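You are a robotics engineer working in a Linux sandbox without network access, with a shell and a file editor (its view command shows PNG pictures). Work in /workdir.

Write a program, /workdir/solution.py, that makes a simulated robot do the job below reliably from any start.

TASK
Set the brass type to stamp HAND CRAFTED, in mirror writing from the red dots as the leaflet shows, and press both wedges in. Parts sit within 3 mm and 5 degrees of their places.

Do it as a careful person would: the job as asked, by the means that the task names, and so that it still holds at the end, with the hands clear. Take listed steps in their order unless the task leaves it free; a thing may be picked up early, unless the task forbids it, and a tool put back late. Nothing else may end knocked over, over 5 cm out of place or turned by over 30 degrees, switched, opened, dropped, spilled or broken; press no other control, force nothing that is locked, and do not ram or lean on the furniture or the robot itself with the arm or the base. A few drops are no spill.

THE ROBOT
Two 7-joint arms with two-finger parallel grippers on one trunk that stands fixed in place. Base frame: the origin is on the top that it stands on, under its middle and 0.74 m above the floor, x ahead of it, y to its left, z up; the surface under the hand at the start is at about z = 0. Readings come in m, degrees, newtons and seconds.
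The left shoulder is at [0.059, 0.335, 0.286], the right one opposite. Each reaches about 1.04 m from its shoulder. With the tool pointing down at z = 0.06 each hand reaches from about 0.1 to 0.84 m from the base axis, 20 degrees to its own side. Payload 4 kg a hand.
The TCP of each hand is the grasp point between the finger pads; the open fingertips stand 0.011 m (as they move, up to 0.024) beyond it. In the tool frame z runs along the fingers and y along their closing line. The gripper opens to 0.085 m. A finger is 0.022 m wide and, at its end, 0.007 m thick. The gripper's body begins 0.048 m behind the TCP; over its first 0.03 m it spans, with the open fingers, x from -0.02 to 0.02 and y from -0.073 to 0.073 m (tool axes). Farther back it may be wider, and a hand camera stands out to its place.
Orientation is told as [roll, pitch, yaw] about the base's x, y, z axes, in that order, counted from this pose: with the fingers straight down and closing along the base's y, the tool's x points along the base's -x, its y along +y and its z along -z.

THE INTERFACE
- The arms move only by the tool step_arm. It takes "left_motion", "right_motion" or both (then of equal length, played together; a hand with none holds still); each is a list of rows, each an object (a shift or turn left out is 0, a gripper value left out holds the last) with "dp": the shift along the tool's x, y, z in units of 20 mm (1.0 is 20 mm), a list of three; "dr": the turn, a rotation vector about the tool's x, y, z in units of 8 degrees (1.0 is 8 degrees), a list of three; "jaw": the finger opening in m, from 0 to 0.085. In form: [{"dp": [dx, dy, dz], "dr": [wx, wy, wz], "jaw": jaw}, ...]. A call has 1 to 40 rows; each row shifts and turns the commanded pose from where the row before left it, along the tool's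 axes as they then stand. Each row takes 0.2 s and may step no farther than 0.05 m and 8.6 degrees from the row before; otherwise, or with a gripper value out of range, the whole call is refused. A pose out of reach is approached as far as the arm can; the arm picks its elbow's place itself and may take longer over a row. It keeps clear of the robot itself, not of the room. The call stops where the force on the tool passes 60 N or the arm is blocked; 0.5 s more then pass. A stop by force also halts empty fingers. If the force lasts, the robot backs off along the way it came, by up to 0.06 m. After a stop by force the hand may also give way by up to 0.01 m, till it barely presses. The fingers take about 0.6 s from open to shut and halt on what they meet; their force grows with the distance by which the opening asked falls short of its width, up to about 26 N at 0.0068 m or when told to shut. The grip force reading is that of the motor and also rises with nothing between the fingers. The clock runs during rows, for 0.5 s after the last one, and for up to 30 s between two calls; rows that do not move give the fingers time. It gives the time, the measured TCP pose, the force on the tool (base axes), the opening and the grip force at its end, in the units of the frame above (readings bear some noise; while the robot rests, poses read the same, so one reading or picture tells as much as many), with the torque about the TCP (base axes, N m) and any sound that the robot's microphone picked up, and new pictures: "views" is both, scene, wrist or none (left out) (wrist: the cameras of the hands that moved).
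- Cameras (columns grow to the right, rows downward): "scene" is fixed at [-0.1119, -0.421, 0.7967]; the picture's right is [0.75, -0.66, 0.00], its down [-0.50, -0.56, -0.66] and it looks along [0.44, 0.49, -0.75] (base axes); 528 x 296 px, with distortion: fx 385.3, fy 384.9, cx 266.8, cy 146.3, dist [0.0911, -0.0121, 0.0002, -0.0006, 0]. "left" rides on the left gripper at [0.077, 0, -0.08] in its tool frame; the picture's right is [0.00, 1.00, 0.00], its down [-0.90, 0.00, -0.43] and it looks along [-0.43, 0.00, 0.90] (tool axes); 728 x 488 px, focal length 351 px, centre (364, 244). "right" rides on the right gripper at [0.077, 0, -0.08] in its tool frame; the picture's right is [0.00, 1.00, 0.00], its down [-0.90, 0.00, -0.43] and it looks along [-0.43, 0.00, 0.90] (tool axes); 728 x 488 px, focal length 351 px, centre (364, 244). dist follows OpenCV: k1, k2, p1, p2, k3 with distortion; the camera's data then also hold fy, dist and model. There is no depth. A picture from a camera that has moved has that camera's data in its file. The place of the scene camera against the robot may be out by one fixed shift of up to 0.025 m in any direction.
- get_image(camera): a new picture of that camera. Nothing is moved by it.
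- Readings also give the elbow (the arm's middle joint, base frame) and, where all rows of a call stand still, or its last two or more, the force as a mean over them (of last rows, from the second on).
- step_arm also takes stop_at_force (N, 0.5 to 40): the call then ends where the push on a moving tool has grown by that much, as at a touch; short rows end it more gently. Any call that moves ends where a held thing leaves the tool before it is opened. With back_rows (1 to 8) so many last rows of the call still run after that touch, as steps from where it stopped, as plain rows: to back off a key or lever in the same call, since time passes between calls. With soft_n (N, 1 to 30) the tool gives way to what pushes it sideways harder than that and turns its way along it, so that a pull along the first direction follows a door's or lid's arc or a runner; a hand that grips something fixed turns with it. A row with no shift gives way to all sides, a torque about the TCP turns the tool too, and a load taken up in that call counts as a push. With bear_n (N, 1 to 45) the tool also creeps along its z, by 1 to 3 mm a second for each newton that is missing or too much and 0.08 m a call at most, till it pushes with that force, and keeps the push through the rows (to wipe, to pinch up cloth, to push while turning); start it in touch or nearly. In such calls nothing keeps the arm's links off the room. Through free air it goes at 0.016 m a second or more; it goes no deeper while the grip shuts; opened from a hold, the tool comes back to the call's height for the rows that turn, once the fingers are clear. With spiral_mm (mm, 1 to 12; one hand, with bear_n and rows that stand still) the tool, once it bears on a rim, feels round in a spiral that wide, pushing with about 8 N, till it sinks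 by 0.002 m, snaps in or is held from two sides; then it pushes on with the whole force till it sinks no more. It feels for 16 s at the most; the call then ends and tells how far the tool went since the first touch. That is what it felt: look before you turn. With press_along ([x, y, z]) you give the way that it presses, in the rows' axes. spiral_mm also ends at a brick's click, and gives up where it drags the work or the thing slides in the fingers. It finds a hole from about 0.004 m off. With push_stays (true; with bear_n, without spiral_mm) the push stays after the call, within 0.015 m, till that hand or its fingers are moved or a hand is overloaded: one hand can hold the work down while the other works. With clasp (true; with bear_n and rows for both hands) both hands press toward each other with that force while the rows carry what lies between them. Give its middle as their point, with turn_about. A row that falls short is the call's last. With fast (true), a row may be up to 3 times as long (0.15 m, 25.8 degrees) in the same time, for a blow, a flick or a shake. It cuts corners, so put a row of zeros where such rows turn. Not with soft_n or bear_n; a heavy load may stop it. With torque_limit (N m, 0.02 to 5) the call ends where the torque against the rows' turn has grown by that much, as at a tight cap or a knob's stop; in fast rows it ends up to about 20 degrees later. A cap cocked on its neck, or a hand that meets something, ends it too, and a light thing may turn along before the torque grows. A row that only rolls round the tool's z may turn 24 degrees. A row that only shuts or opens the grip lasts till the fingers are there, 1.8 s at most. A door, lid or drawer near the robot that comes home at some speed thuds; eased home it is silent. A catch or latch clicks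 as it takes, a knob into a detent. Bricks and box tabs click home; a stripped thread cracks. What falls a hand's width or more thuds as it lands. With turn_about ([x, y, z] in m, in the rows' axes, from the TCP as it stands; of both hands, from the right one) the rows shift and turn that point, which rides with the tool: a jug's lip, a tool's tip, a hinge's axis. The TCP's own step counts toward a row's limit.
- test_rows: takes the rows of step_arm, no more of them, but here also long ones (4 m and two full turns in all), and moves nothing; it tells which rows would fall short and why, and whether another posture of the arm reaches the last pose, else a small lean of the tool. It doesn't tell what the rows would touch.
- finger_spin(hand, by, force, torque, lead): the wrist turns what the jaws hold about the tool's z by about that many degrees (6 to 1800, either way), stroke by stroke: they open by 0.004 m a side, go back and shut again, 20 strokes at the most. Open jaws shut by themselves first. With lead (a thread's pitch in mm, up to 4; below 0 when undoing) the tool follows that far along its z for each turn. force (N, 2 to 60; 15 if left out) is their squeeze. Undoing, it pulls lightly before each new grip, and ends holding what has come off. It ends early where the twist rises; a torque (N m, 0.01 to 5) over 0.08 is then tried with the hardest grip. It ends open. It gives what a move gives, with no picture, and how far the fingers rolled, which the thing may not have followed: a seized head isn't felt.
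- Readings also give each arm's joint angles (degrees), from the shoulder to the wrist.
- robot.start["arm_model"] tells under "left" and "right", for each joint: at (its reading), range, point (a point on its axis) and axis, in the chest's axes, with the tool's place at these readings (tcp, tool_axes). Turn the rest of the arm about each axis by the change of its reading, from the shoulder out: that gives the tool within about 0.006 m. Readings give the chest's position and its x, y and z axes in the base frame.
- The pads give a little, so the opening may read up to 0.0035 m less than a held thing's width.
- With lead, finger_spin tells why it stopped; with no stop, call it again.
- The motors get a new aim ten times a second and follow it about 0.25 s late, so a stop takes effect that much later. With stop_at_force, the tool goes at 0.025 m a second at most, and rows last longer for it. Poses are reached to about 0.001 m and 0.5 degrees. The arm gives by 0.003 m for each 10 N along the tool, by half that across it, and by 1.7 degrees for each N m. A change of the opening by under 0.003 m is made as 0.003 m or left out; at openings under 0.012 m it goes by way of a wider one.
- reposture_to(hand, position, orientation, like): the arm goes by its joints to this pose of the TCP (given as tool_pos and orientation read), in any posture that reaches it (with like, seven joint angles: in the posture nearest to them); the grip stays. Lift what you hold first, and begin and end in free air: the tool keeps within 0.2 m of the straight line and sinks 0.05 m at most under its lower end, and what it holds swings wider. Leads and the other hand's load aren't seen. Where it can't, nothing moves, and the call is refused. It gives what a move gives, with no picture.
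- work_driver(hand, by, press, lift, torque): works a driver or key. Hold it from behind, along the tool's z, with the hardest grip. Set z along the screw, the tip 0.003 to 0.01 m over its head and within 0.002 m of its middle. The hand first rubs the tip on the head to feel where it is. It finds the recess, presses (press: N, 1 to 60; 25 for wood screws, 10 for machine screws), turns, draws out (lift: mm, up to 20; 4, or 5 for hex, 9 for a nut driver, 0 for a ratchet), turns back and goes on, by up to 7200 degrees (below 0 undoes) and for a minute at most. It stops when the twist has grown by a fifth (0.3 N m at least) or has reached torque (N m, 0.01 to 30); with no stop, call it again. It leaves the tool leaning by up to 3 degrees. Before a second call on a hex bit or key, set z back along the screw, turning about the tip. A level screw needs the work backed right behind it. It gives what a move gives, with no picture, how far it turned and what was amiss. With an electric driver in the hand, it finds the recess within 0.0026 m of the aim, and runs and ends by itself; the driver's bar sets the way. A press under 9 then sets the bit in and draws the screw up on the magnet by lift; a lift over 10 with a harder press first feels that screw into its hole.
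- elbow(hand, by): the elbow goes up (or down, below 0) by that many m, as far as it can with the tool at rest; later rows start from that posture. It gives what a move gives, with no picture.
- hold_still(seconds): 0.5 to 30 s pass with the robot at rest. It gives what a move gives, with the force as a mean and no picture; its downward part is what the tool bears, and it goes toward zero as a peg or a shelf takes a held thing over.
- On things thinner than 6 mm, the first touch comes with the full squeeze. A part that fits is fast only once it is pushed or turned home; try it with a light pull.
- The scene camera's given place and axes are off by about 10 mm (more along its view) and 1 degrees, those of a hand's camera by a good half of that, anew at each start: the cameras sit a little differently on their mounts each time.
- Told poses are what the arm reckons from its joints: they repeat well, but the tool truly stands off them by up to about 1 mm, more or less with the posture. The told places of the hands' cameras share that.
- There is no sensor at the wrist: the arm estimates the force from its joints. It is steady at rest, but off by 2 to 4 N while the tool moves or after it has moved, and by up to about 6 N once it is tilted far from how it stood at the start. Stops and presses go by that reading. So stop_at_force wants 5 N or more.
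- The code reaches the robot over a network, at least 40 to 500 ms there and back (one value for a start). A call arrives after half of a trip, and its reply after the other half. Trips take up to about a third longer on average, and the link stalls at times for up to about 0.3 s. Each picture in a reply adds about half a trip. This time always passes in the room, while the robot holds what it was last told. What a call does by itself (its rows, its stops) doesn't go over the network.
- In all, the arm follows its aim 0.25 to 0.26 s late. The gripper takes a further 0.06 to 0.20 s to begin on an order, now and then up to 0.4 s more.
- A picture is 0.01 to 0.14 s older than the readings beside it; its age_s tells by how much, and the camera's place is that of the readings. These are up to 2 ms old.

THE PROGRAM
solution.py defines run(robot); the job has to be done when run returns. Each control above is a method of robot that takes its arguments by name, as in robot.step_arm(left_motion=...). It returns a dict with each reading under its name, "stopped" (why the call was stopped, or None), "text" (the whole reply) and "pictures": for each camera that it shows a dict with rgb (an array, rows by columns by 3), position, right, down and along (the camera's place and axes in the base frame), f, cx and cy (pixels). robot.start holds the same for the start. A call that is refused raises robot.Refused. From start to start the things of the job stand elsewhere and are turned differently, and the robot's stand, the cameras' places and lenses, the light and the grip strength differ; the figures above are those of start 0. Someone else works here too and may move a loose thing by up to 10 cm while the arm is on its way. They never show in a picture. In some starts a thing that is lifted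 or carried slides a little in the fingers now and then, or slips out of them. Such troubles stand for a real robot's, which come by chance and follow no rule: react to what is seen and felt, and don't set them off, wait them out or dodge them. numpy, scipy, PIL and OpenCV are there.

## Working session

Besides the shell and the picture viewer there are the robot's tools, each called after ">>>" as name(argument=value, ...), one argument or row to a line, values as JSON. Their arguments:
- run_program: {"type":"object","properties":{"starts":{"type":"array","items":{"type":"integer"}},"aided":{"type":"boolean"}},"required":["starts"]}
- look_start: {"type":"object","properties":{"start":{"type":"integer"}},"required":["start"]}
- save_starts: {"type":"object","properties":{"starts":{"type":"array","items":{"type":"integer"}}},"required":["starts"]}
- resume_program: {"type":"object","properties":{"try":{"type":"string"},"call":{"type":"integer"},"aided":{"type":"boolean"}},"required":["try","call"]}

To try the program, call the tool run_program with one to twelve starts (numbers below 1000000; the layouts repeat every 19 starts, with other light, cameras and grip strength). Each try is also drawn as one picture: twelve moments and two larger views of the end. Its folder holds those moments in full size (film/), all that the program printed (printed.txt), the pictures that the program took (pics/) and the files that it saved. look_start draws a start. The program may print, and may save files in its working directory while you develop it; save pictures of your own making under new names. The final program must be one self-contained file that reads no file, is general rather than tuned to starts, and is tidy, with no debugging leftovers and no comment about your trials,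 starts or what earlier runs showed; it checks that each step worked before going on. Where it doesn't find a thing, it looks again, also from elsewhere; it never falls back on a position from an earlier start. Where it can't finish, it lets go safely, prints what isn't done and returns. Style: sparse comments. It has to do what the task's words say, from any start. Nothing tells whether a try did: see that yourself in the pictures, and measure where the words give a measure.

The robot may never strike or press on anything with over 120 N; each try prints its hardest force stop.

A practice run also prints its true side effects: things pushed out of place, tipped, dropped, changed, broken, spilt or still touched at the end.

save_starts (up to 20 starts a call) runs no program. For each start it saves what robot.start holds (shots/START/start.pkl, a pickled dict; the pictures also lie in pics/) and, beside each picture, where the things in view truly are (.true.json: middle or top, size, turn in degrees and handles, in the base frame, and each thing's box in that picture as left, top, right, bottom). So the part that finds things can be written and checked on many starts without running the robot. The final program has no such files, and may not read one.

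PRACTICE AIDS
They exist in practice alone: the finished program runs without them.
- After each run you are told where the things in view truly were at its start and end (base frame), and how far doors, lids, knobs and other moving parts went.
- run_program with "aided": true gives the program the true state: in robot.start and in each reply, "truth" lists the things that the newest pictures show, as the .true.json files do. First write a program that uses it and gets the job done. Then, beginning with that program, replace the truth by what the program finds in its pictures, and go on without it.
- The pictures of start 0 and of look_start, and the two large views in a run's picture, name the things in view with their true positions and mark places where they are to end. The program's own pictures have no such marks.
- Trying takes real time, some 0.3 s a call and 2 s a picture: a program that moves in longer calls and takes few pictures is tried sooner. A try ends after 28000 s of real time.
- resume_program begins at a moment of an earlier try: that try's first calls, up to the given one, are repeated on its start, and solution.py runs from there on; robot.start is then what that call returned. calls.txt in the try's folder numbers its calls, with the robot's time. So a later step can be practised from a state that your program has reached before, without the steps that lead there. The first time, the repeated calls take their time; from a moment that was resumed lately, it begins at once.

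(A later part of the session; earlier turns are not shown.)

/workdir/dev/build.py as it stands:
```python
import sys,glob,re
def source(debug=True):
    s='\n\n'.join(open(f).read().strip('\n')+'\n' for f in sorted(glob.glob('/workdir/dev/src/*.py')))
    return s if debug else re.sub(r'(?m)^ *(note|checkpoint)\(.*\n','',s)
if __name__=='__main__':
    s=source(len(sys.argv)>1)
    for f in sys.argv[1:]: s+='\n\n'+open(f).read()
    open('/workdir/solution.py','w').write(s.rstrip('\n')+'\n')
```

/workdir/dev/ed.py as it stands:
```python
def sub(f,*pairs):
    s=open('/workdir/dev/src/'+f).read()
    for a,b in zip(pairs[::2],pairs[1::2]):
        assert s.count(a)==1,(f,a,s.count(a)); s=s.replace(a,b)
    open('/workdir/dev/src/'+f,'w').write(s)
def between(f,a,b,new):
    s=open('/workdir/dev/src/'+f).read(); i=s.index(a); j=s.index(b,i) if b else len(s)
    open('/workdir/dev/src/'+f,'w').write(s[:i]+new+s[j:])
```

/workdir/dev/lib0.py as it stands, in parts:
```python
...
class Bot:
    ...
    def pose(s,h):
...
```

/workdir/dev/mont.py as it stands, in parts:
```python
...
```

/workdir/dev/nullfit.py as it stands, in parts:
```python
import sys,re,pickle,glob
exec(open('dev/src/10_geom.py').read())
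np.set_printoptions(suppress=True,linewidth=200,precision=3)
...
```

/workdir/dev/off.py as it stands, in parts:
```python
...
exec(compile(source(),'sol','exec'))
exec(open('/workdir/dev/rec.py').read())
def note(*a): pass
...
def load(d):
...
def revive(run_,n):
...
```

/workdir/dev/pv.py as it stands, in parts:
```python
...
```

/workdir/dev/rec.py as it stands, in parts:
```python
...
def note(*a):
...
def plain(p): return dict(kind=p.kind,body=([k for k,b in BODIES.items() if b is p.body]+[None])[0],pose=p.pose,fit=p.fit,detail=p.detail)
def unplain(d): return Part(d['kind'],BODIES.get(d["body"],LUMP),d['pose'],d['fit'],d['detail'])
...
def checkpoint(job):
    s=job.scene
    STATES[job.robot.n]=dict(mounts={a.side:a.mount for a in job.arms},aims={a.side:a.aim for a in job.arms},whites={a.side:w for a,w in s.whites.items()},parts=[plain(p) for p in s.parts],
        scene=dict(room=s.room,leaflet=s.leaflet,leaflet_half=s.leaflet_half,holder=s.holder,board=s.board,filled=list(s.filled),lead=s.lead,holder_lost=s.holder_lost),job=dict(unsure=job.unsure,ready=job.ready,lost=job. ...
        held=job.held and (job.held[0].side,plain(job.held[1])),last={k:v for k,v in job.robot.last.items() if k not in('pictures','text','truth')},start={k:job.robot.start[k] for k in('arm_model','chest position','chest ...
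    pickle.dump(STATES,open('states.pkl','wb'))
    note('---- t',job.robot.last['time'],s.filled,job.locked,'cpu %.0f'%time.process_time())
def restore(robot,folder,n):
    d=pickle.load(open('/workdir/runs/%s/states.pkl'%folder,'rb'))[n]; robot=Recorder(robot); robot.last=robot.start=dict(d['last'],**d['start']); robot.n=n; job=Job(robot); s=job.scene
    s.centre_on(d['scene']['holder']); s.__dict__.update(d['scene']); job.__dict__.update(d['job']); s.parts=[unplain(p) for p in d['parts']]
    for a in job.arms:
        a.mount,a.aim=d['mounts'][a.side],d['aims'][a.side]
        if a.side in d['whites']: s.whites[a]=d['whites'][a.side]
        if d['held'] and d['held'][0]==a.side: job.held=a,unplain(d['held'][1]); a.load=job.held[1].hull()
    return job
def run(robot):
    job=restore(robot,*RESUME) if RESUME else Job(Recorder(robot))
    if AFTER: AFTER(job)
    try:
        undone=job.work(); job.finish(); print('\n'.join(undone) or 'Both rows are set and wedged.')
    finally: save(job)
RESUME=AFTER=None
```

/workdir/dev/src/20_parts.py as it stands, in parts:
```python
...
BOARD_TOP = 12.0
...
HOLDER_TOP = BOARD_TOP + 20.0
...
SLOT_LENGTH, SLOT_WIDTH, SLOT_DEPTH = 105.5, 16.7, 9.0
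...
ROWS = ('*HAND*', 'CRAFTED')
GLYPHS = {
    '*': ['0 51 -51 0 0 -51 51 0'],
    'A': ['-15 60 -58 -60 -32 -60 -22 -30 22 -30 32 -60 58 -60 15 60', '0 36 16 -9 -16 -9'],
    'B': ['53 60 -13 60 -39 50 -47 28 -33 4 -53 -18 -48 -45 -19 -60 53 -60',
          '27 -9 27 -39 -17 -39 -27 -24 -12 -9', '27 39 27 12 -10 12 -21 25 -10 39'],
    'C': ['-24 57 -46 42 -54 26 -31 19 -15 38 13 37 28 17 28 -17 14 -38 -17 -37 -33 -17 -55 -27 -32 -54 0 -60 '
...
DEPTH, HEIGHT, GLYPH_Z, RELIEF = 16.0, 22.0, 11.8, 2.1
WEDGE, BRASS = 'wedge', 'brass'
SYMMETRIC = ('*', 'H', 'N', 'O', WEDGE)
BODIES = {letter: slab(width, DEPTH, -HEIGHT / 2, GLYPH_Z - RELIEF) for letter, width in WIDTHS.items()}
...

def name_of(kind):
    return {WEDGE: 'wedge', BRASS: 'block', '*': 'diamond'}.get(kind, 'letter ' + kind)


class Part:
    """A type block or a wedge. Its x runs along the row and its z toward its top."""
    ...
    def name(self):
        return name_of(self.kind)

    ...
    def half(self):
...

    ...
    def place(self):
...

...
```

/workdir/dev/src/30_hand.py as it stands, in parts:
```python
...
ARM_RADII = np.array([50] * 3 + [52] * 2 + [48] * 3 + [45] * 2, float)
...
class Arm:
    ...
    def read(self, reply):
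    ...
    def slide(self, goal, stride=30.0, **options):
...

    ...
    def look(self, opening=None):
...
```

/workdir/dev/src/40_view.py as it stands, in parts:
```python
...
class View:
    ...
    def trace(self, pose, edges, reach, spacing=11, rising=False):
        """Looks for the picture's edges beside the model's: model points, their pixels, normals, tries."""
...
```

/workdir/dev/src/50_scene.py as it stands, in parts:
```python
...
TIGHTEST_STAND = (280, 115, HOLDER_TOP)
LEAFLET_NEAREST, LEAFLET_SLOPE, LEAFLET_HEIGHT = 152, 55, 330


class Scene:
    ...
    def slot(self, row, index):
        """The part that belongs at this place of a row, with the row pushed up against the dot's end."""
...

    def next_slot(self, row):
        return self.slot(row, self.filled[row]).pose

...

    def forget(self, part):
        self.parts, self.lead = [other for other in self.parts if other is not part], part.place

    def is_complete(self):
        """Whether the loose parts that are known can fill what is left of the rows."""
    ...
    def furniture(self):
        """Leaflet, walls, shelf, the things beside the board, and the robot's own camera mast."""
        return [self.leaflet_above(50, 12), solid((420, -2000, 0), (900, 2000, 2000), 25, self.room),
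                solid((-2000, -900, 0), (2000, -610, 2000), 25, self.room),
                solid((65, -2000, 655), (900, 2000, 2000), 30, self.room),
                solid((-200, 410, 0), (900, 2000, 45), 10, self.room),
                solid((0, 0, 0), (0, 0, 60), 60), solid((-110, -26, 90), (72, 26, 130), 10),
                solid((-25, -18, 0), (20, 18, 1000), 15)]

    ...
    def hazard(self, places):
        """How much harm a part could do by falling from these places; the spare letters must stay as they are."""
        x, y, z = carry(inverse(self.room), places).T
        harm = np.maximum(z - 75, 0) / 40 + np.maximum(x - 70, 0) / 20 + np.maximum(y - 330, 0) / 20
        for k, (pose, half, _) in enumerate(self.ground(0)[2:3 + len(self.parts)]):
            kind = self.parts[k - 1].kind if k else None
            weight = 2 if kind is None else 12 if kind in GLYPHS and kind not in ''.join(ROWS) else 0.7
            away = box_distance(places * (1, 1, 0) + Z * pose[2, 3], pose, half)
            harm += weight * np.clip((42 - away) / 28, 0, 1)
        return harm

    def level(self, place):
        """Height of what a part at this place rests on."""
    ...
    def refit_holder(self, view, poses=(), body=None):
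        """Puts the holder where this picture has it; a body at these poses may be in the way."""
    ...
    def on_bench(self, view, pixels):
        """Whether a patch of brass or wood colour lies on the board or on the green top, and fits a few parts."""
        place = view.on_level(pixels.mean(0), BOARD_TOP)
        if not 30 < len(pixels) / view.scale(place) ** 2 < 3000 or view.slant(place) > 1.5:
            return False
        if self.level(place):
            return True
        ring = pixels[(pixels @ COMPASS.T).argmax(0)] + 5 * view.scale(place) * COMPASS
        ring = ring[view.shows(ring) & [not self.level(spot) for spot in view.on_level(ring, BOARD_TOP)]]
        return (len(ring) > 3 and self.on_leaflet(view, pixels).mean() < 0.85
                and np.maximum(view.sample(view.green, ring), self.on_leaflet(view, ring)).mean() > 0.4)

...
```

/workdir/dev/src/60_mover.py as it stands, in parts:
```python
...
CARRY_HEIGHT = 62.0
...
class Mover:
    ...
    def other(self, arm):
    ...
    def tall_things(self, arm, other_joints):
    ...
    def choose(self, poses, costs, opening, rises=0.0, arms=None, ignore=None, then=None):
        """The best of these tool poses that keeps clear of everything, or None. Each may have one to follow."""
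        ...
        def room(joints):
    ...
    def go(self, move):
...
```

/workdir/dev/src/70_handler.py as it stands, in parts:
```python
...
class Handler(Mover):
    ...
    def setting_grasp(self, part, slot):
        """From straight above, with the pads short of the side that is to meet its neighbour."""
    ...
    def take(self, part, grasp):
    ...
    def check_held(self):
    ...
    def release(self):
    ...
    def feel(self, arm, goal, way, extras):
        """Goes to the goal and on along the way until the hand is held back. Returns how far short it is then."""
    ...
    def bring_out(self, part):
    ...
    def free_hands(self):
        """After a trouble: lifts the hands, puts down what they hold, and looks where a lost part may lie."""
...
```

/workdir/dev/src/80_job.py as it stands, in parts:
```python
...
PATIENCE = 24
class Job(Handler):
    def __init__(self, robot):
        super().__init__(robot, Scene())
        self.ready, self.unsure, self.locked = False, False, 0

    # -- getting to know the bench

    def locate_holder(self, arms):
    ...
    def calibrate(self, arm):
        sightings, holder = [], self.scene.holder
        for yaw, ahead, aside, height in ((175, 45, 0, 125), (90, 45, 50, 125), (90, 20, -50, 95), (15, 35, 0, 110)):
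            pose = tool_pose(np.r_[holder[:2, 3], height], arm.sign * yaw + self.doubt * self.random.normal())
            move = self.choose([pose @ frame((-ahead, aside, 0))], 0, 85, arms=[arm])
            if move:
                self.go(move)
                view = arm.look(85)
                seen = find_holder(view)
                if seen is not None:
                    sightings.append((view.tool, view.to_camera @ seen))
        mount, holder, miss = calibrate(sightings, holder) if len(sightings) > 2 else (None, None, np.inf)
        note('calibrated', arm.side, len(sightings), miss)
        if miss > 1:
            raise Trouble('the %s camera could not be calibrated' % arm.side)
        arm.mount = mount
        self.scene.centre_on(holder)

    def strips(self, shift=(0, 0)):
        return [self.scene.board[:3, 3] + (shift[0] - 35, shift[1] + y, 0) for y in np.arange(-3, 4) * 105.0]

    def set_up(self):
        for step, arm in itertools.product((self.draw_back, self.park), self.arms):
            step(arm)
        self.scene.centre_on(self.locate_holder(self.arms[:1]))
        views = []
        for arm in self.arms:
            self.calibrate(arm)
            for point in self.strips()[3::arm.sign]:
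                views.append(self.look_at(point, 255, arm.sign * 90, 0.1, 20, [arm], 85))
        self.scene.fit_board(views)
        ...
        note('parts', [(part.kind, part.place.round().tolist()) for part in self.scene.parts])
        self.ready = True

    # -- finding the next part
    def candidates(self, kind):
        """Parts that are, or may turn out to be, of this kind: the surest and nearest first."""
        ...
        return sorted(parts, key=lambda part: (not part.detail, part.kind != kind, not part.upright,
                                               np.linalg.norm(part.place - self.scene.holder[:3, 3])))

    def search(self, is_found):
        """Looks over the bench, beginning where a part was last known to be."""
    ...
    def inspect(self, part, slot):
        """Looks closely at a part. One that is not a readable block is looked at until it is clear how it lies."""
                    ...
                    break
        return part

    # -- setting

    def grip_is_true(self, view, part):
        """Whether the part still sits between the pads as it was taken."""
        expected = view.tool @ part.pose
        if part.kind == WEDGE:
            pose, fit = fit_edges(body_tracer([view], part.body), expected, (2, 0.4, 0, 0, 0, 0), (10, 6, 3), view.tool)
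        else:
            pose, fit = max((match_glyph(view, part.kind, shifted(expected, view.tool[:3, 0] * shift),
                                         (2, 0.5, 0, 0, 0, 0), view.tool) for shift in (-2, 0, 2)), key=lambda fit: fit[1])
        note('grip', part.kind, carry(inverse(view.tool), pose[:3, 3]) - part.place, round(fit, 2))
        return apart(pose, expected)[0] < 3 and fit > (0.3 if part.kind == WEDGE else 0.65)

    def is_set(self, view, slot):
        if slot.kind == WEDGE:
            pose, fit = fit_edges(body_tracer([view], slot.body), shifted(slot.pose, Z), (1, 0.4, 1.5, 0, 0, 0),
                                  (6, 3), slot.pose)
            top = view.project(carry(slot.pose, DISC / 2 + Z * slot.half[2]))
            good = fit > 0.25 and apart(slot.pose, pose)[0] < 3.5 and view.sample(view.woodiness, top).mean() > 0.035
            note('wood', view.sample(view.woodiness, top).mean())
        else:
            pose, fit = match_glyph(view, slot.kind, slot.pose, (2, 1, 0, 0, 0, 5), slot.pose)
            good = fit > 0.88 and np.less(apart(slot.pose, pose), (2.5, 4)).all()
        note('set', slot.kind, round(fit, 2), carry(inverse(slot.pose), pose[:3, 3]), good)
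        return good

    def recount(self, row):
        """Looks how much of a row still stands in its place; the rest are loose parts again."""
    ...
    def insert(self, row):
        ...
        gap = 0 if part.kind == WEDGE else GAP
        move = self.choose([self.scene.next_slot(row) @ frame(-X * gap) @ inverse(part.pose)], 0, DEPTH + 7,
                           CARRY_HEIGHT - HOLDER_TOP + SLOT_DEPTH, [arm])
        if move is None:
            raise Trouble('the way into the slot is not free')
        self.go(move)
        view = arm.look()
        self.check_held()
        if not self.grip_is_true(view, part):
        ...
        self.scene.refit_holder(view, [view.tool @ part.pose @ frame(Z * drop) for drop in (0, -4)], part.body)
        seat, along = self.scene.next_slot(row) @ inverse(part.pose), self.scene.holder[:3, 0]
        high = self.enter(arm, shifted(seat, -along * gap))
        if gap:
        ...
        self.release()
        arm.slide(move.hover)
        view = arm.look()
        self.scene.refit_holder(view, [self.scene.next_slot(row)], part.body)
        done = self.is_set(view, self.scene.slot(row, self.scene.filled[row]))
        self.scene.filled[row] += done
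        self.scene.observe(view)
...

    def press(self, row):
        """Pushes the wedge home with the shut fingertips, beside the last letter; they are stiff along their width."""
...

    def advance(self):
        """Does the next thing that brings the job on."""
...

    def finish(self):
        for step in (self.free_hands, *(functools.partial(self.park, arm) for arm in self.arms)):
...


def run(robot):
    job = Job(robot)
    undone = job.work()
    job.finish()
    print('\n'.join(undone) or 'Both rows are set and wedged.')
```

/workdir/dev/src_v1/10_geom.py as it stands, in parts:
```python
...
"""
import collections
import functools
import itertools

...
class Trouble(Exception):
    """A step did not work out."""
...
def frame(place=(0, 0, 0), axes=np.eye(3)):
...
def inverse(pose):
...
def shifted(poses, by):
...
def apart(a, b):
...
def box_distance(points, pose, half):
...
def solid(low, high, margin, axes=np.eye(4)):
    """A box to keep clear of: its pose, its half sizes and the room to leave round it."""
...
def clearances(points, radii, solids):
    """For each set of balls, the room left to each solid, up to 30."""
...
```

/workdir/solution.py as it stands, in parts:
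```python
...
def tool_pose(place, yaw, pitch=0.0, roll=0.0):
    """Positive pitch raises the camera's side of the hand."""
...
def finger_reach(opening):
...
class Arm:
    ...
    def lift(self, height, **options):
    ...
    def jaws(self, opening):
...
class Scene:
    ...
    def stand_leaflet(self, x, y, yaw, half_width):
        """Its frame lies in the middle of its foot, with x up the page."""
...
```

```bash
cd /workdir; python3 - <<'E'
import sys; sys.path.insert(0,'dev')
from ed import *
between('80_job.py','    def advance(self','    def finish(self','''    def restore(self, home):
        """Sees to it that a spare letter, near which something has fallen, stands as it stood."""
        part = self.pick_out(home)
        if part and part.kind == home.kind:
            shift, angle = apart(part.pose, home.pose)
            if shift < 30 and min(angle, 180 - angle) < 20:
                return self.at_risk.remove(home)
        if self.fetch(part, home):
            self.carry_over(home.pose)
            self.lower(home.pose)

    # -- the order of things

    def advance(self):
        """Does the next thing that brings the job on."""
        scene, row = self.scene, self.locked
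        if not self.ready:
            return self.set_up()
        if scene.holder_lost:
            scene.holder, scene.holder_lost = self.locate_holder(self.arms), False
        if self.lost and scene.lead is not None:
            self.at_risk += [home for home in self.homes
                             if home not in self.at_risk and np.linalg.norm((home.place - scene.lead)[:2]) < 130]
        if self.unsure and row < len(ROWS):
            self.recount(row)
        if self.lost:
            self.lost = False
            self.search(scene.is_complete)
        if row == len(ROWS):
            return self.restore(self.at_risk[0])
        if scene.filled[row] > len(ROWS[row]):
            return self.press(row)
        if self.fetch(self.pick_out(scene.next_slot(row)), scene.next_slot(row)):
            self.insert(row)

    def undone(self):
        return (['row %s is not set and wedged' % text for text in ROWS[self.locked:]]
                + ['the spare %s may be out of place' % home.name for home in self.at_risk])

    def work(self):
        """Goes on until all is done or nothing has been gained for long. Returns the last trouble."""
        idle, best, reason = 0, 0, 'the parts could not be made ready'
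        while self.undone() and idle < PATIENCE:
            checkpoint(self)
            try:
                self.free_hands()
                self.advance()
            except (Trouble, self.robot.Refused) as trouble:
                note('TROUBLE', trouble)
                self.doubt, self.unsure, reason = min(self.doubt + 2, 10), self.ready, str(trouble)
                self.lost |= idle % 4 == 3
            idle += 1
            self.doubt = max(self.doubt, min(idle - 4, 10))
            if sum(self.scene.filled) + self.locked > best:
                idle, best, self.doubt = 0, sum(self.scene.filled) + self.locked, 0
        return reason

''')
between('80_job.py','def run(robot)',None,'''def run(robot):
    job = Job(robot)
    reason = job.work()
    job.finish()
    print('Not done: %s (%s).' % ('; '.join(job.undone()), reason) if job.undone() else 'Both rows are set and wedged.')
''')
sub('80_job.py',"self.ready, self.unsure, self.locked = False, False, 0\n","self.ready, self.unsure, self.locked = False, False, 0\n        self.homes, self.at_risk = [], []\n",
"        self.ready = True\n","        self.homes = [copy.copy(part) for part in self.scene.parts if part.kind in SPARES]\n        self.ready = True\n",
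"""                                               np.linalg.norm(part.place - self.scene.holder[:3, 3])))
""","""                                               np.linalg.norm(part.place - self.scene.holder[:3, 3])
                                               + 60 * self.doubt * self.random.random()))
""",
"""        return part

    # -- setting
""","""        return part

    def pick_out(self, slot):
        \"\"\"The part to deal with next, freshly seen: one that is astray on the holder, else one for this slot.\"\"\"
        strays = self.scene.strays()
        if not (strays or self.candidates(slot.kind) or self.search(lambda: self.candidates(slot.kind))):
            raise Trouble('no %s is to be seen' % slot.name)
        part = self.inspect((strays or self.candidates(slot.kind))[0], slot.pose)
        note('inspected', slot.kind, part and (part.kind, part.place, part.pose[:3, 2], round(part.fit, 2)))
        self.lost = part is None and not self.scene.is_complete()
        return part

    def fetch(self, part, slot):
        \"\"\"Takes the part up if it is ready for the slot, and tells so. Else brings it a step nearer to that.\"\"\"
        if part is None:
            return False
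        strays = self.scene.strays()
        if part.kind == slot.kind and part.upright and part.detail and strays in ([], [part]):
            grasp = self.setting_grasp(part, slot.pose)
            if grasp:
                self.take(part, grasp)
                return True
        if part.kind in (slot.kind, BRASS) or part in strays:
            self.bring_out(part)
        return False

    # -- setting
""",
"""        move = self.choose([self.scene.next_slot(row) @ frame(-X * gap) @ inverse(part.pose)], 0, DEPTH + 7,
                           CARRY_HEIGHT - HOLDER_TOP + SLOT_DEPTH, [arm])
        if move is None:
            raise Trouble('the way into the slot is not free')
        self.go(move)
        view = arm.look()
""","""        hover = self.carry_over(self.scene.next_slot(row).pose @ frame(-X * gap))
        view = arm.look()
""",
"seat, along = self.scene.next_slot(row) @ inverse(part.pose), self.scene.holder[:3, 0]\n",
"seat, along = self.scene.next_slot(row).pose @ inverse(part.pose), self.scene.holder[:3, 0]\n        for hand in self.arms:\n            hand.snapped = False\n",
"""        arm.slide(move.hover)
        view = arm.look()
        self.scene.refit_holder(view, [self.scene.next_slot(row)], part.body)
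        done = self.is_set(view, self.scene.slot(row, self.scene.filled[row]))
""","""        arm.slide(hover)
        view = arm.look()
        self.scene.refit_holder(view, [self.scene.next_slot(row).pose], part.body)
        done = self.is_set(view, self.scene.next_slot(row))
""")
sub('50_scene.py',"return self.slot(row, self.filled[row]).pose","return self.slot(row, self.filled[row])",
"""    def forget(self, part):""","""    def strays(self):
        \"\"\"The loose parts on the holder, from the wedges' end.\"\"\"
        return sorted((part for part in self.parts if self.level(part.place) > BOARD_TOP),
                      key=lambda part: part.place @ self.holder[:3, 0])

    def forget(self, part):""",
"12 if kind in GLYPHS and kind not in ''.join(ROWS) else 0.7","12 if kind in SPARES else 0.7",
"solid((-200, 410, 0), (900, 2000, 45), 10, self.room)","solid((-200, CLUTTER_Y, 0), (900, 2000, 45), 10, self.room)",
"LEAFLET_NEAREST, LEAFLET_SLOPE, LEAFLET_HEIGHT = 152, 55, 330\n","LEAFLET_NEAREST, LEAFLET_SLOPE, LEAFLET_HEIGHT = 152, 55, 330\nCLUTTER_Y = 410\n",
"return (len(ring) > 3 and self.on_leaflet","return (len(ring) > 3 and place[1] < self.room[1, 3] + CLUTTER_Y and self.on_leaflet")
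sub('20_parts.py',"SYMMETRIC = (","SPARES = set(GLYPHS) - set(''.join(ROWS))\nSYMMETRIC = (",
"""def name_of(kind):
    return {WEDGE: 'wedge', BRASS: 'block', '*': 'diamond'}.get(kind, 'letter ' + kind)


""","","return name_of(self.kind)","return {WEDGE: 'wedge', BRASS: 'block', '*': 'diamond'}.get(self.kind, 'letter ' + self.kind)")
sub('10_geom.py',"import collections\n","import collections\nimport copy\n")
sub('70_handler.py',"""        self.go(move)
        arm.slide(shifted(move.pose, Z * 20))
        self.check_held()
        self.feel(arm, move.pose, -Z, (1.5, 3.5, 5.5))
        self.scene.parts.append(self.release())
        arm.slide(move.hover)
""","""        self.go(move)
        self.lower(rests[move.index])

    def carry_over(self, rest):
        \"\"\"Brings what is held over the place where it is to rest. Returns the hand's pose there.\"\"\"
        arm, part = self.held
        move = self.choose([rest @ inverse(part.pose)], 0, DEPTH + 7, CARRY_HEIGHT + part.half[2] - rest[2, 3], [arm])
        if move is None:
            raise Trouble('the place for the %s cannot be reached' % part.name)
        self.go(move)
        return move.hover

    def lower(self, rest):
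        arm, part = self.held
        hover, goal = arm.aim, rest @ inverse(part.pose)
        arm.slide(shifted(goal, Z * 20))
        self.check_held()
        self.feel(arm, goal, -Z, (1.5, 3.5, 5.5))
        self.scene.parts.append(self.release())
        arm.slide(hover)
""")
s=open('dev/rec.py').read()
s=s.replace("        held=job.held and","        homes=[plain(p) for p in job.homes],at_risk=[job.homes.index(p) for p in job.at_risk],\n        held=job.held and")
s=s.replace("    for a in job.arms:\n        a.mount","    job.homes=[unplain(p) for p in d.get('homes',[p for p in d['parts'] if p['kind'] in SPARES])]; job.at_risk=[job.homes[k] for k in d.get('at_risk',[])]\n    for a in job.arms:\n        a.mount")
s=s.replace("undone=job.work(); job.finish(); print('\\n'.join(undone) or 'Both rows are set and wedged.')","reason=job.work(); job.finish(); print((job.undone(),reason) if job.undone() else 'Both rows are set and wedged.')")
open('dev/rec.py','w').write(s)
E
grep -n "next_slot\|name_of" dev/src/*.py; grep -n "\-\-\-\-" runs/022_start52/dbg.txt | tail -3; tail -3 runs/022_start52/trace.txt | cut -c1-150
```

```text
dev/src/50_scene.py:35:    def next_slot(self, row):
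dev/src/80_job.py:203:        hover = self.carry_over(self.scene.next_slot(row).pose @ frame(-X * gap))
dev/src/80_job.py:209:        seat, along = self.scene.next_slot(row).pose @ inverse(part.pose), self.scene.holder[:3, 0]
dev/src/80_job.py:220:        self.scene.refit_holder(view, [self.scene.next_slot(row).pose], part.body)
dev/src/80_job.py:221:        done = self.is_set(view, self.scene.next_slot(row))
dev/src/80_job.py:288:        if self.fetch(self.pick_out(scene.next_slot(row)), scene.next_slot(row)):
133:338 ---- t 582.8 [7, 7] 1 cpu 24
137:358 ---- t 628.4 [7, 7] 1 cpu 28
145:377 ---- t 656.4 [7, 8] 1 cpu 29
388 672.4 step l [358.7  67.9  85.4] [ 0  0 90] q [ 39  30  -2 113   2  36  48] o 22.8 F [ 0  5 -2]   
389 673.2 step l [358.7  67.9  85.4] [ 0  0 90] q [ 39  30  -2 113   2  36  48] o 22.8 F [-1  4 -2]   
390 676.5 repo l [380.1 330.  210.2] [   0    0 -180] q [  3   9   4 117  -1  55   1] o 22.8 F [ 0  0 -1]   grep: warning: stray \ before -
grep: warning: stray \ before -
grep: warning: stray \ before -
```

```bash
cd /workdir; cat > dev/res.py <<'E'
RESUME=('022_start52',377)
def AFTER(job):
    job.scene.stand_leaflet(163.6,-35,1.4,235.5)
    for kind in 'PO':
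        p=[p for p in job.scene.parts if p.kind==kind][0]
        m=job.choose([tool_pose(np.r_[p.place[:2]+(24,0),31+finger_reach(0)],a) for a in (0,180)],0,0,50)
        job.go(m); m.arm.jaws(0); m.arm.slide(m.pose); m.arm.slide(shifted(m.pose,-X*30),15); m.arm.lift(50)
    job.lost=True; job.scene.lead=p.place
E
python3 dev/build.py dev/rec.py dev/res.py; python3 -m pyflakes solution.py 2>&1 | head
```

```text
python3.13: No module named pyflakes
```

>>> resume_program(
  try="022_start52",
  call=377,
  aided=true,
)

```text
start 52: the program ran to its end; ended at 1525 s after 405 calls; force stops 0; side effects: none; picture: runs/024_start52/film.png
truly, at the start (base frame, m): diamond type block middle [0.438, 0.199, 0.023], turned -2.0 degrees; letter h type block middle [0.423, -0.295, 0.023], turned -58.0 degrees; letter a type block middle [0.2, 0.063, 0.011], turned 24.0 degrees; letter n type block middle [0.332, -0.266, 0.023], turned 136.0 degrees; letter d type block middle [0.209, -0.113, 0.011], turned 157.0 degrees; diamond type block middle [0.251, 0.197, 0.023], turned 136.0 degrees; letter c type block middle [0.404, 0.226, 0.023], turned -84.0 degrees; letter r type block middle [0.48, -0.221, 0.023], turned -59.0 degrees; letter a type block middle [0.443, 0.105, 0.023], turned -54.0 degrees; letter f type block middle [0.274, 0.089, 0.023], turned -135.0 degrees; letter t type block middle [0.431, -0.071, 0.023], turned -178.0 degrees; letter e type block middle [0.4, 0.176, 0.023], turned -103.0 degrees; letter d type block middle [0.39, 0.13, 0.023], turned 93.0 degrees; locking wedge middle [0.313, 0.005, 0.018], turned 6.0 degrees; locking wedge middle [0.294, 0.161, 0.018], turned 58.0 degrees; letter b type block middle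 [0.34, 0.282, 0.023], turned -90.0 degrees
truly, at the end (base frame, m): diamond type block middle [0.403, -0.028, 0.034], turned -90.0 degrees; letter h type block middle [0.402, -0.012, 0.034], turned -90.0 degrees; letter a type block middle [0.358, -0.004, 0.034], turned -90.0 degrees; letter n type block middle [0.402, 0.015, 0.034], turned 90.0 degrees; letter d type block middle [0.359, 0.047, 0.034], turned -90.0 degrees; diamond type block middle [0.403, 0.044, 0.034], turned 90.0 degrees; letter c type block middle [0.359, -0.031, 0.034], turned -90.0 degrees; letter r type block middle [0.358, -0.018, 0.034], turned -90.0 degrees; letter a type block middle [0.403, 0.001, 0.034], turned -90.0 degrees; letter f type block middle [0.359, 0.009, 0.034], turned -90.0 degrees; letter t type block middle [0.359, 0.021, 0.034], turned -90.0 degrees; letter e type block middle [0.358, 0.034, 0.034], turned -90.0 degrees; letter d type block middle [0.403, 0.028, 0.034], turned -90.0 degrees; locking wedge middle [0.402, 0.061, 0.033], turned -90.0 degrees; locking wedge middle [0.358, 0.061, 0.033], turned 90.0 degrees; letter p type block middle [0.322, -0.156, 0.02], turned -90.0 degrees
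(['row CRAFTED is not set and wedged', 'the spare letter P may be out of place', 'the spare letter O may be out of place'], 'the right hand fell short')
```

```bash
cd /workdir; cut -c1-200 runs/024_start52/dbg.txt; cat > dev/hist.py <<'E'
import pickle,sys
d=pickle.load(open('runs/%s/log.pkl'%sys.argv[1],'rb')); seen=set()
for n,t in d['truth']:
    for x in t:
        if any(x['name'].startswith(k) for k in sys.argv[2:]):
            k=(x['name'],tuple(round(c*250) for c in x['centre']),x['tilt']//10)
            if k not in seen and x['centre'][2]<.05: seen.add(k); print(n,x['name'],x['centre'],x['yaw'],x['tilt'])
E
python3 dev/hist.py 024_start52 'letter o' 'letter p'
```

```text
387 ---- t 671.7 [7, 8] 1 cpu 1
394 press 70.2 0.1 False [ 0.  -0.1 -0. ]
395 press 67.5 -0.6 False [ 0.6 -0.5 -0. ]
396 press 67.4 5.9 False [ 0.4 -0.5 -0. ]
397 press 67.3 12.7 False [ 0.6 -0.5 -0. ]
398 press 67.10000000000001 21.2 False [ 0.7 -0.4 -0. ]
399 press 67.0 27.3 False [ 0.6 -0.4 -0. ]
400 press 66.9 33.2 False [ 0.5 -0.5 -0. ]
401 press 66.9 39.3 False [ 0.5 -0.5 -0. ]
402 press 66.8 46.3 False [ 0.6 -0.5 -0. ]
405 holder [ 0.2 -0.1  0. ] 0.93
405 TROUBLE the wedge did not snap home
405 ---- t 702.8 [7, 7] 1 cpu 2
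408 holder [-0.2 -0.1  0. ] 0.87
408 set C 0.99 [0.1 0.2 0. ] True
408 set R 0.99 [ 0.1 -0.3  0. ] True
408 set A 0.99 [ 0.3 -0.4  0. ] True
408 set F 0.99 [0.4 0.2 0. ] True
408 set T 0.99 [0.6 0.1 0. ] True
408 set E 0.98 [0.6 0.1 0. ] True
408 set D 0.99 [0.6 0.2 0. ] True
413 HOLDER MOVED [380.4   6.   32. ]
413 inspected wedge None
413 ---- t 722.6 [7, 7] 1 cpu 3
416 HOLDER MOVED [380.5  14.9  32. ]
435 inspected wedge None
435 ---- t 763.0 [7, 7] 1 cpu 9
457 HOLDER MOVED [380.1   5.5  32. ]
459 inspected wedge None
459 ---- t 817.3 [7, 7] 1 cpu 16
468 HOLDER MOVED [380.8  15.   32. ]
481 inspected wedge None
481 ---- t 871.7 [7, 7] 1 cpu 22
507 inspected wedge None
507 ---- t 922.6 [7, 7] 1 cpu 30
529 inspected wedge None
529 ---- t 964.2 [7, 7] 1 cpu 36
544 inspected wedge None
544 ---- t 994.6 [7, 7] 1 cpu 39
569 inspected wedge None
569 ---- t 1051.3 [7, 7] 1 cpu 45
584 inspected wedge None
584 ---- t 1089.5 [7, 7] 1 cpu 50
605 inspected wedge None
605 ---- t 1134.0 [7, 7] 1 cpu 56
627 inspected wedge None
627 ---- t 1187.8 [7, 7] 1 cpu 62
648 inspected wedge None
648 ---- t 1231.9 [7, 7] 1 cpu 69
655 REFUSED it found no way there; nothing moved
656 REFUSED it found no way there; nothing moved
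657 REFUSED it found no way there; nothing moved
659 TROUBLE the right hand fell short
659 ---- t 1249.8 [7, 7] 1 cpu 71
661 holder [-0.3 -0.6  0. ] 0.81
661 set C 0.98 [0.  0.2 0. ] True
661 set R 0.99 [ 0.1 -0.3  0. ] True
661 set A 0.99 [ 0.2 -0.4  0. ] True
661 set F 0.99 [0.4 0.2 0. ] True
661 set T 0.99 [0.6 0.2 0. ] True
661 set E 0.99 [0.6 0.1 0. ] True
661 set D 0.99 [0.5 0.1 0. ] True
669 inspected wedge None
669 ---- t 1274.4 [7, 7] 1 cpu 73
692 inspected wedge None
692 ---- t 1330.9 [7, 7] 1 cpu 80
694 inspected wedge None
694 ---- t 1335.6 [7, 7] 1 cpu 80
704 inspected wedge None
704 ---- t 1355.1 [7, 7] 1 cpu 83
712 inspected wedge None
712 ---- t 1375.8 [7, 7] 1 cpu 85
718 inspected wedge None
718 ---- t 1386.2 [7, 7] 1 cpu 86
722 inspected wedge None
722 ---- t 1393.1 [7, 7] 1 cpu 87
748 inspected wedge None
748 ---- t 1455.6 [7, 7] 1 cpu 94
764 inspected wedge None
764 ---- t 1488.2 [7, 7] 1 cpu 97
768 inspected wedge None
768 ---- t 1502.6 [7, 7] 1 cpu 99
778 inspected wedge None
378 letter p type block [0.34, -0.156, 0.023] -90.0 0
381 letter p type block [0.322, -0.156, 0.02] -90.0 90
383 letter o type block [0.34, -0.108, 0.023] -90.0 0
386 letter o type block [0.322, -0.108, 0.02] -90.0 90
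```

```bash
cd /workdir; grep -n -A12 "^652 " runs/024_start52/trace.txt | cut -c1-260; python3 dev/pv.py 024_start52 358 61 405 470 90; python3 dev/t22.py 024_start52 358 61 405 470
```

```text
275:652 1238.7 repo r [351.5  93.1 180.7] [  0   0 -30] q [54 34 -1 84  1 62 94] o 85.2 F [-1  0  0]   
276-653 1239.5 step r [351.3  92.8 180.8] [  0   0 -30] q [54 34 -1 84  1 62 94] o 85.2 F [-1  0  0]   
277-654 1242.3 repo r [349.5 -15.3 181.6] [  0   0 -15] q [ 46  24  -2 101   1  55 117] o 85.2 F [ 0 -1  1]   
278-655 1243.1 step r [349.4 -15.4 180.7] [  0   0 -15] q [ 46  24  -2 101   1  55 117] o 85.2 F [ 0 -2  1]   
279-REFUSED reposture_to {'hand': 'right', 'position': [0.353, 0.182, 0.181], 'orientation': [0.0, 0.0, 45.0], 'like': [48.528, 46.36, -25.0, 63.841, 18.607, 73.467, 153.161]} it found no way there; nothing moved
280-656 1245.8 repo r [356.   88.2 180.4] [-2  0 18] q [ 47  35 -13  82  10  64 135] o 85.2 F [0 0 0]   
281-REFUSED reposture_to {'hand': 'right', 'position': [0.353, 0.182, 0.181], 'orientation': [0.0, 0.0, 45.0], 'like': [48.528, 46.36, -25.0, 63.841, 18.607, 73.467, 153.161]} it found no way there; nothing moved
282-657 1247.2 repo r [354.5 137.2 180.2] [-1  0 32] q [ 48  41 -19  73  14  69 144] o 85.2 F [-1 -1  1]   
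283-REFUSED reposture_to {'hand': 'right', 'position': [0.353, 0.182, 0.181], 'orientation': [0.0, 0.0, 45.0], 'like': [48.528, 46.36, -25.0, 63.841, 18.607, 73.467, 153.161]} it found no way there; nothing moved
284-658 1248.5 step r [353.4 159.8 179.9] [ 0  0 39] q [ 49  43 -20  69  15  71 150] o 85.2 F [0 0 1]   
285-659 1249.8 step r [357.  174.4 180.4] [ 1 -1 44] q [ 48  44 -22  68  16  70 154] o 85.2 F [  1 -16   0]   
286-660 1252.8 repo r [370.   11.6 126.8] [  0   0 -15] q [ 47  32  -1  99   1  49 117] o 85.2 F [ 0 -1  0]   
287-661 1253.7 step r [370.   12.  126.7] [  0   0 -15] q [ 47  32  -1  99   1  49 117] o 85.2 F [ 0 -1  1]   
[380.27  14.81  12.  ] -90.01124520274685 [380.46  14.43  32.  ]
405 ('wedge', [358.5, 82.0, 8.0], [0.0, 0.0, 1.0], 0.0, '')
408 ('wedge', [360.6, 63.2, 33.5], [0.0, -0.0, -1.0], 0.0, '')
411 ('wedge', [380.9, 61.6, 8.0], [0.0, 0.0, 1.0], 0.0, '')
413
416 ('wedge', [355.4, 63.5, 33.5], [0.0, 0.0, -1.0], 0.0, '')
418 ('wedge', [357.7, 60.2, 33.5], [0.0, 0.0, 1.0], 0.0, '')
420 ('wedge', [352.7, 71.0, 20.0], [0.3, 0.9, 0.0], 0.0, '')
435
438
440 ('wedge', [359.1, 59.4, 33.5], [0.0, -0.0, -1.0], 0.0, '')
442
444 ('wedge', [356.3, 66.0, 31.0], [0.0, 0.0, 1.0], 0.0, '')
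447
449 ('wedge', [356.6, 73.5, 22.5], [0.0, 0.0, 1.0], 0.0, '')
457
459
462
464
466
468 ('wedge', [358.3, 63.0, 31.0], [0.0, 0.0, 1.0], 0.0, '')
```

View /workdir/m.png

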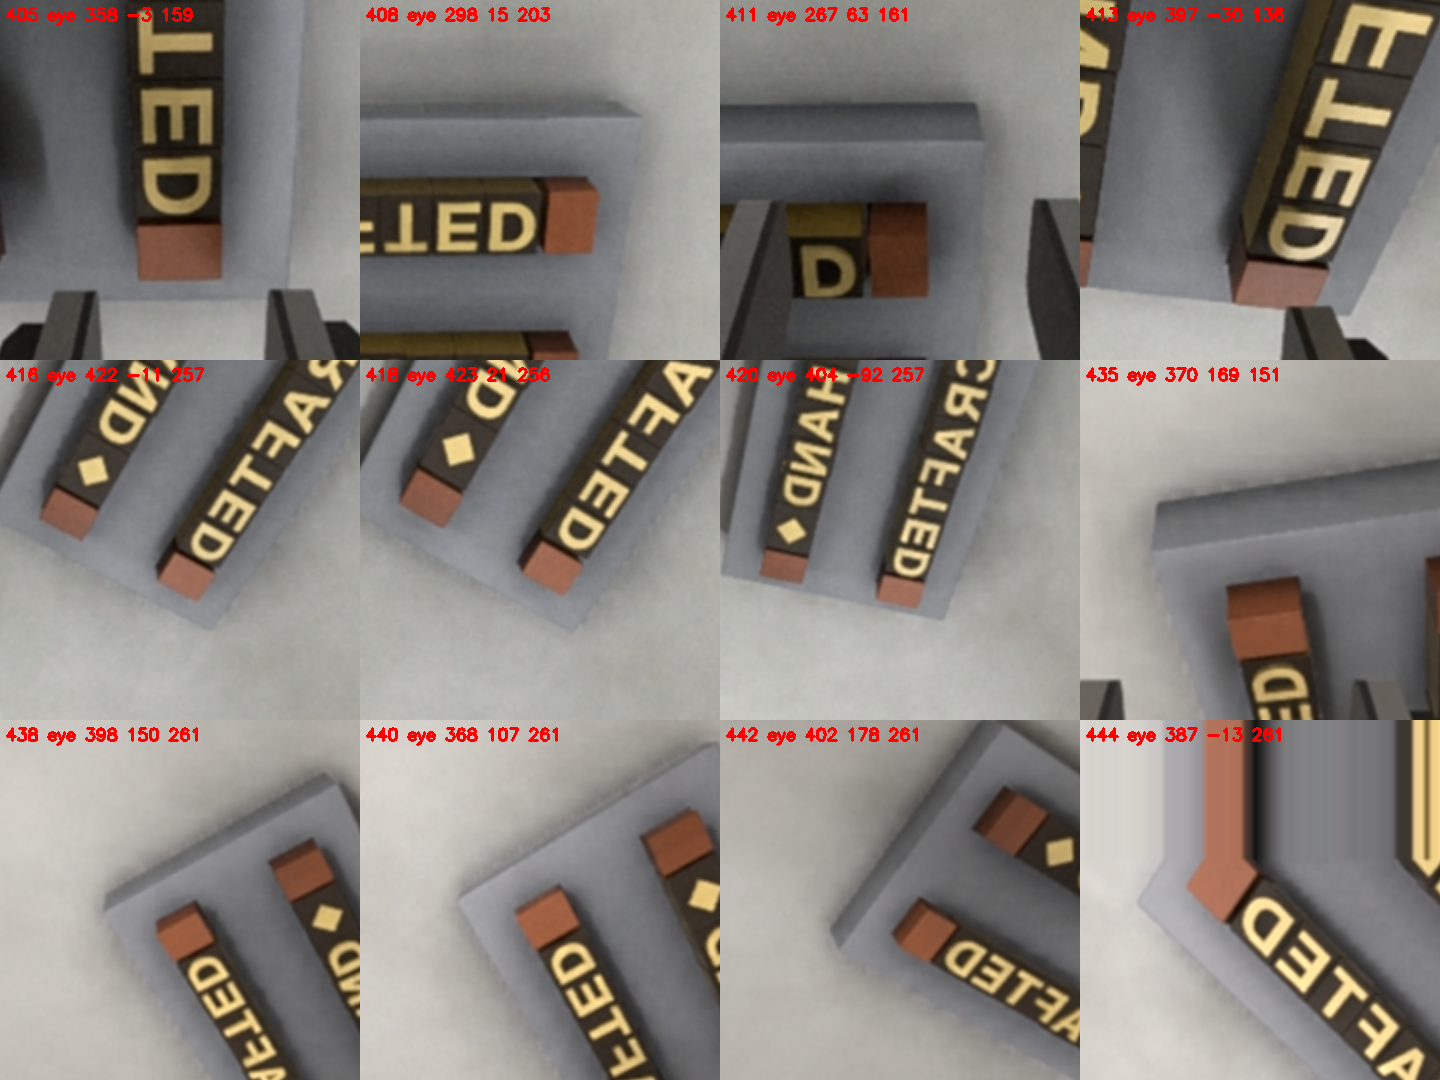

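```bash
cd /workdir; cat > dev/t35.py <<'E'
import sys; sys.path.insert(0,'/workdir/dev')
from off import *
D,job,arms=revive('024_start52',650)
arm=arms['right']; things=job.tall_things(arm,job.parking[job.other(arm)][1])
for q in ([48,44,-22,68,16,70,154],[48.5,46.4,-25,63.8,18.6,73.5,153],[49,43,-20,69,15,71,150],[47,41,-19,73,14,69,144]):
    poses,links=arm.links(np.array([q],float)); r=clearances(links,ARM_RADII,things)[0]; k=r.argmin()
    print(q,r.min(),k,things[k][0][:3,3],things[k][1],things[k][2],(box_distance(links[0],*things[k][:2])-ARM_RADII).round(),links[0][3:6].round().tolist())
E
python3 dev/t35.py; grep -h REFUSED runs/01[789]*/trace.txt runs/02[0-3]*/trace.txt | cut -c1-250 | head -20; python3 - <<'E'
import glob,re,numpy as np
# sideways forces on free moves
for f in sorted(glob.glob('/workdir/runs/01[789]*/trace.txt')+glob.glob('/workdir/runs/02*/trace.txt')):
    for l in open(f):
        if l[0].isdigit():
            g=re.findall(r'\[([^\]]*)\]',l); p=np.array(g[0].split(),float); F=np.array(g[3].split(),float)
            if p[2]>80 and np.linalg.norm(F)>9: print(f[14:25],l[:150].rstrip())
E
```

```text
[48, 44, -22, 68, 16, 70, 154] 30.0 0 [734.64 -15.38  98.28] [140.  235.5 100. ] 12 [517. 519. 521. 501. 543. 490. 454. 418. 373. 396.] [[280.0, -129.0, 584.0], [237.0, -108.0, 597.0], [283.0, -48.0, 565.0]]
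[48.5, 46.4, -25, 63.8, 18.6, 73.5, 153] 28.146974261067328 19 [379.89 314.89 519.5 ] [0. 0. 0.] 65.0 [584. 518. 457. 393. 388. 316. 239. 163.  97.  93.] [[287.0, -117.0, 570.0], [243.0, -98.0, 585.0], [287.0, -35.0, 556.0]]
[49, 43, -20, 69, 15, 71, 150] 30.0 0 [734.64 -15.38  98.28] [140.  235.5 100. ] 12 [520. 524. 528. 510. 552. 498. 460. 423. 378. 401.] [[273.0, -129.0, 589.0], [230.0, -108.0, 601.0], [277.0, -49.0, 569.0]]
[47, 41, -19, 73, 14, 69, 144] 30.0 0 [734.64 -15.38  98.28] [140.  235.5 100. ] 12 [522. 527. 532. 516. 557. 500. 460. 419. 370. 393.] [[273.0, -145.0, 599.0], [230.0, -122.0, 610.0], [279.0, -66.0, 576.0]]
REFUSED reposture_to {'hand': 'left', 'position': [0.403, -0.079, 0.088], 'orientation': [-0.0, 62.0, 135.792], 'like': [55.674, 52.977, 0.0, 140.338, -10.447, -75.059, -2.706]} it found no way there; nothing moved
REFUSED reposture_to {'hand': 'left', 'position': [0.462, 0.009, 0.076], 'orientation': [45.916, 15.646, -118.661], 'like': [47.387, 43.489, -11.3, 130.669, -50.023, -49.03, -55.353]} it found no way there; nothing moved
REFUSED reposture_to {'hand': 'left', 'position': [0.326, -0.197, 0.088], 'orientation': [-0.0, 62.0, 129.381], 'like': [73.332, 51.553, 0.0, 128.522, -22.688, -62.077, -0.025]} it found no way there; nothing moved
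REFUSED reposture_to {'hand': 'left', 'position': [0.504, -0.131, 0.091], 'orientation': [28.871, -19.404, -126.325], 'like': [39.148, 42.997, 1.243, 98.745, -66.903, 18.193, -35.982]} it found no way there; nothing moved
024_start52 659 1249.8 step r [357.  174.4 180.4] [ 1 -1 44] q [ 48  44 -22  68  16  70 154] o 85.2 F [  1 -16   0]
```

```bash
cd /workdir; grep -n "1249.8\|1248.5" runs/024_start52/calls.txt; awk '$4=="l" && $1<660' runs/024_start52/trace.txt | tail -2 | cut -c1-150; python3 -c "
import pickle;s=pickle.load(open('shots/0/start.pkl','rb'));print(s['arm_model']['right']['range'])"; cp solution.py dev/keep.py; cat > solution.py <<'E'
def run(robot):
    print(robot.start['text'][:1500])
    for c in ('scene','left','right'): robot.get_image(camera=c)
E
```

```text
658:658 1248.5 s step_arm
659:659 1249.8 s step_arm
640 1218.6 repo l [397.  276.6 180.2] [  0   0 165] q [  8  14  -1 116   0  50   6] o 85.2 F [-1  2  0]   
641 1219.4 step l [397.3 276.6 181.5] [  0   0 165] q [  8  14  -1 116   0  50   6] o 85.2 F [-1  2  0]   
[[-175.0, 175.0], [-126.0, 126.0], [-175.0, 175.0], [2.0, 145.0], [-175.0, 175.0], [-117.0, 117.0], [-175.0, 175.0]]
```

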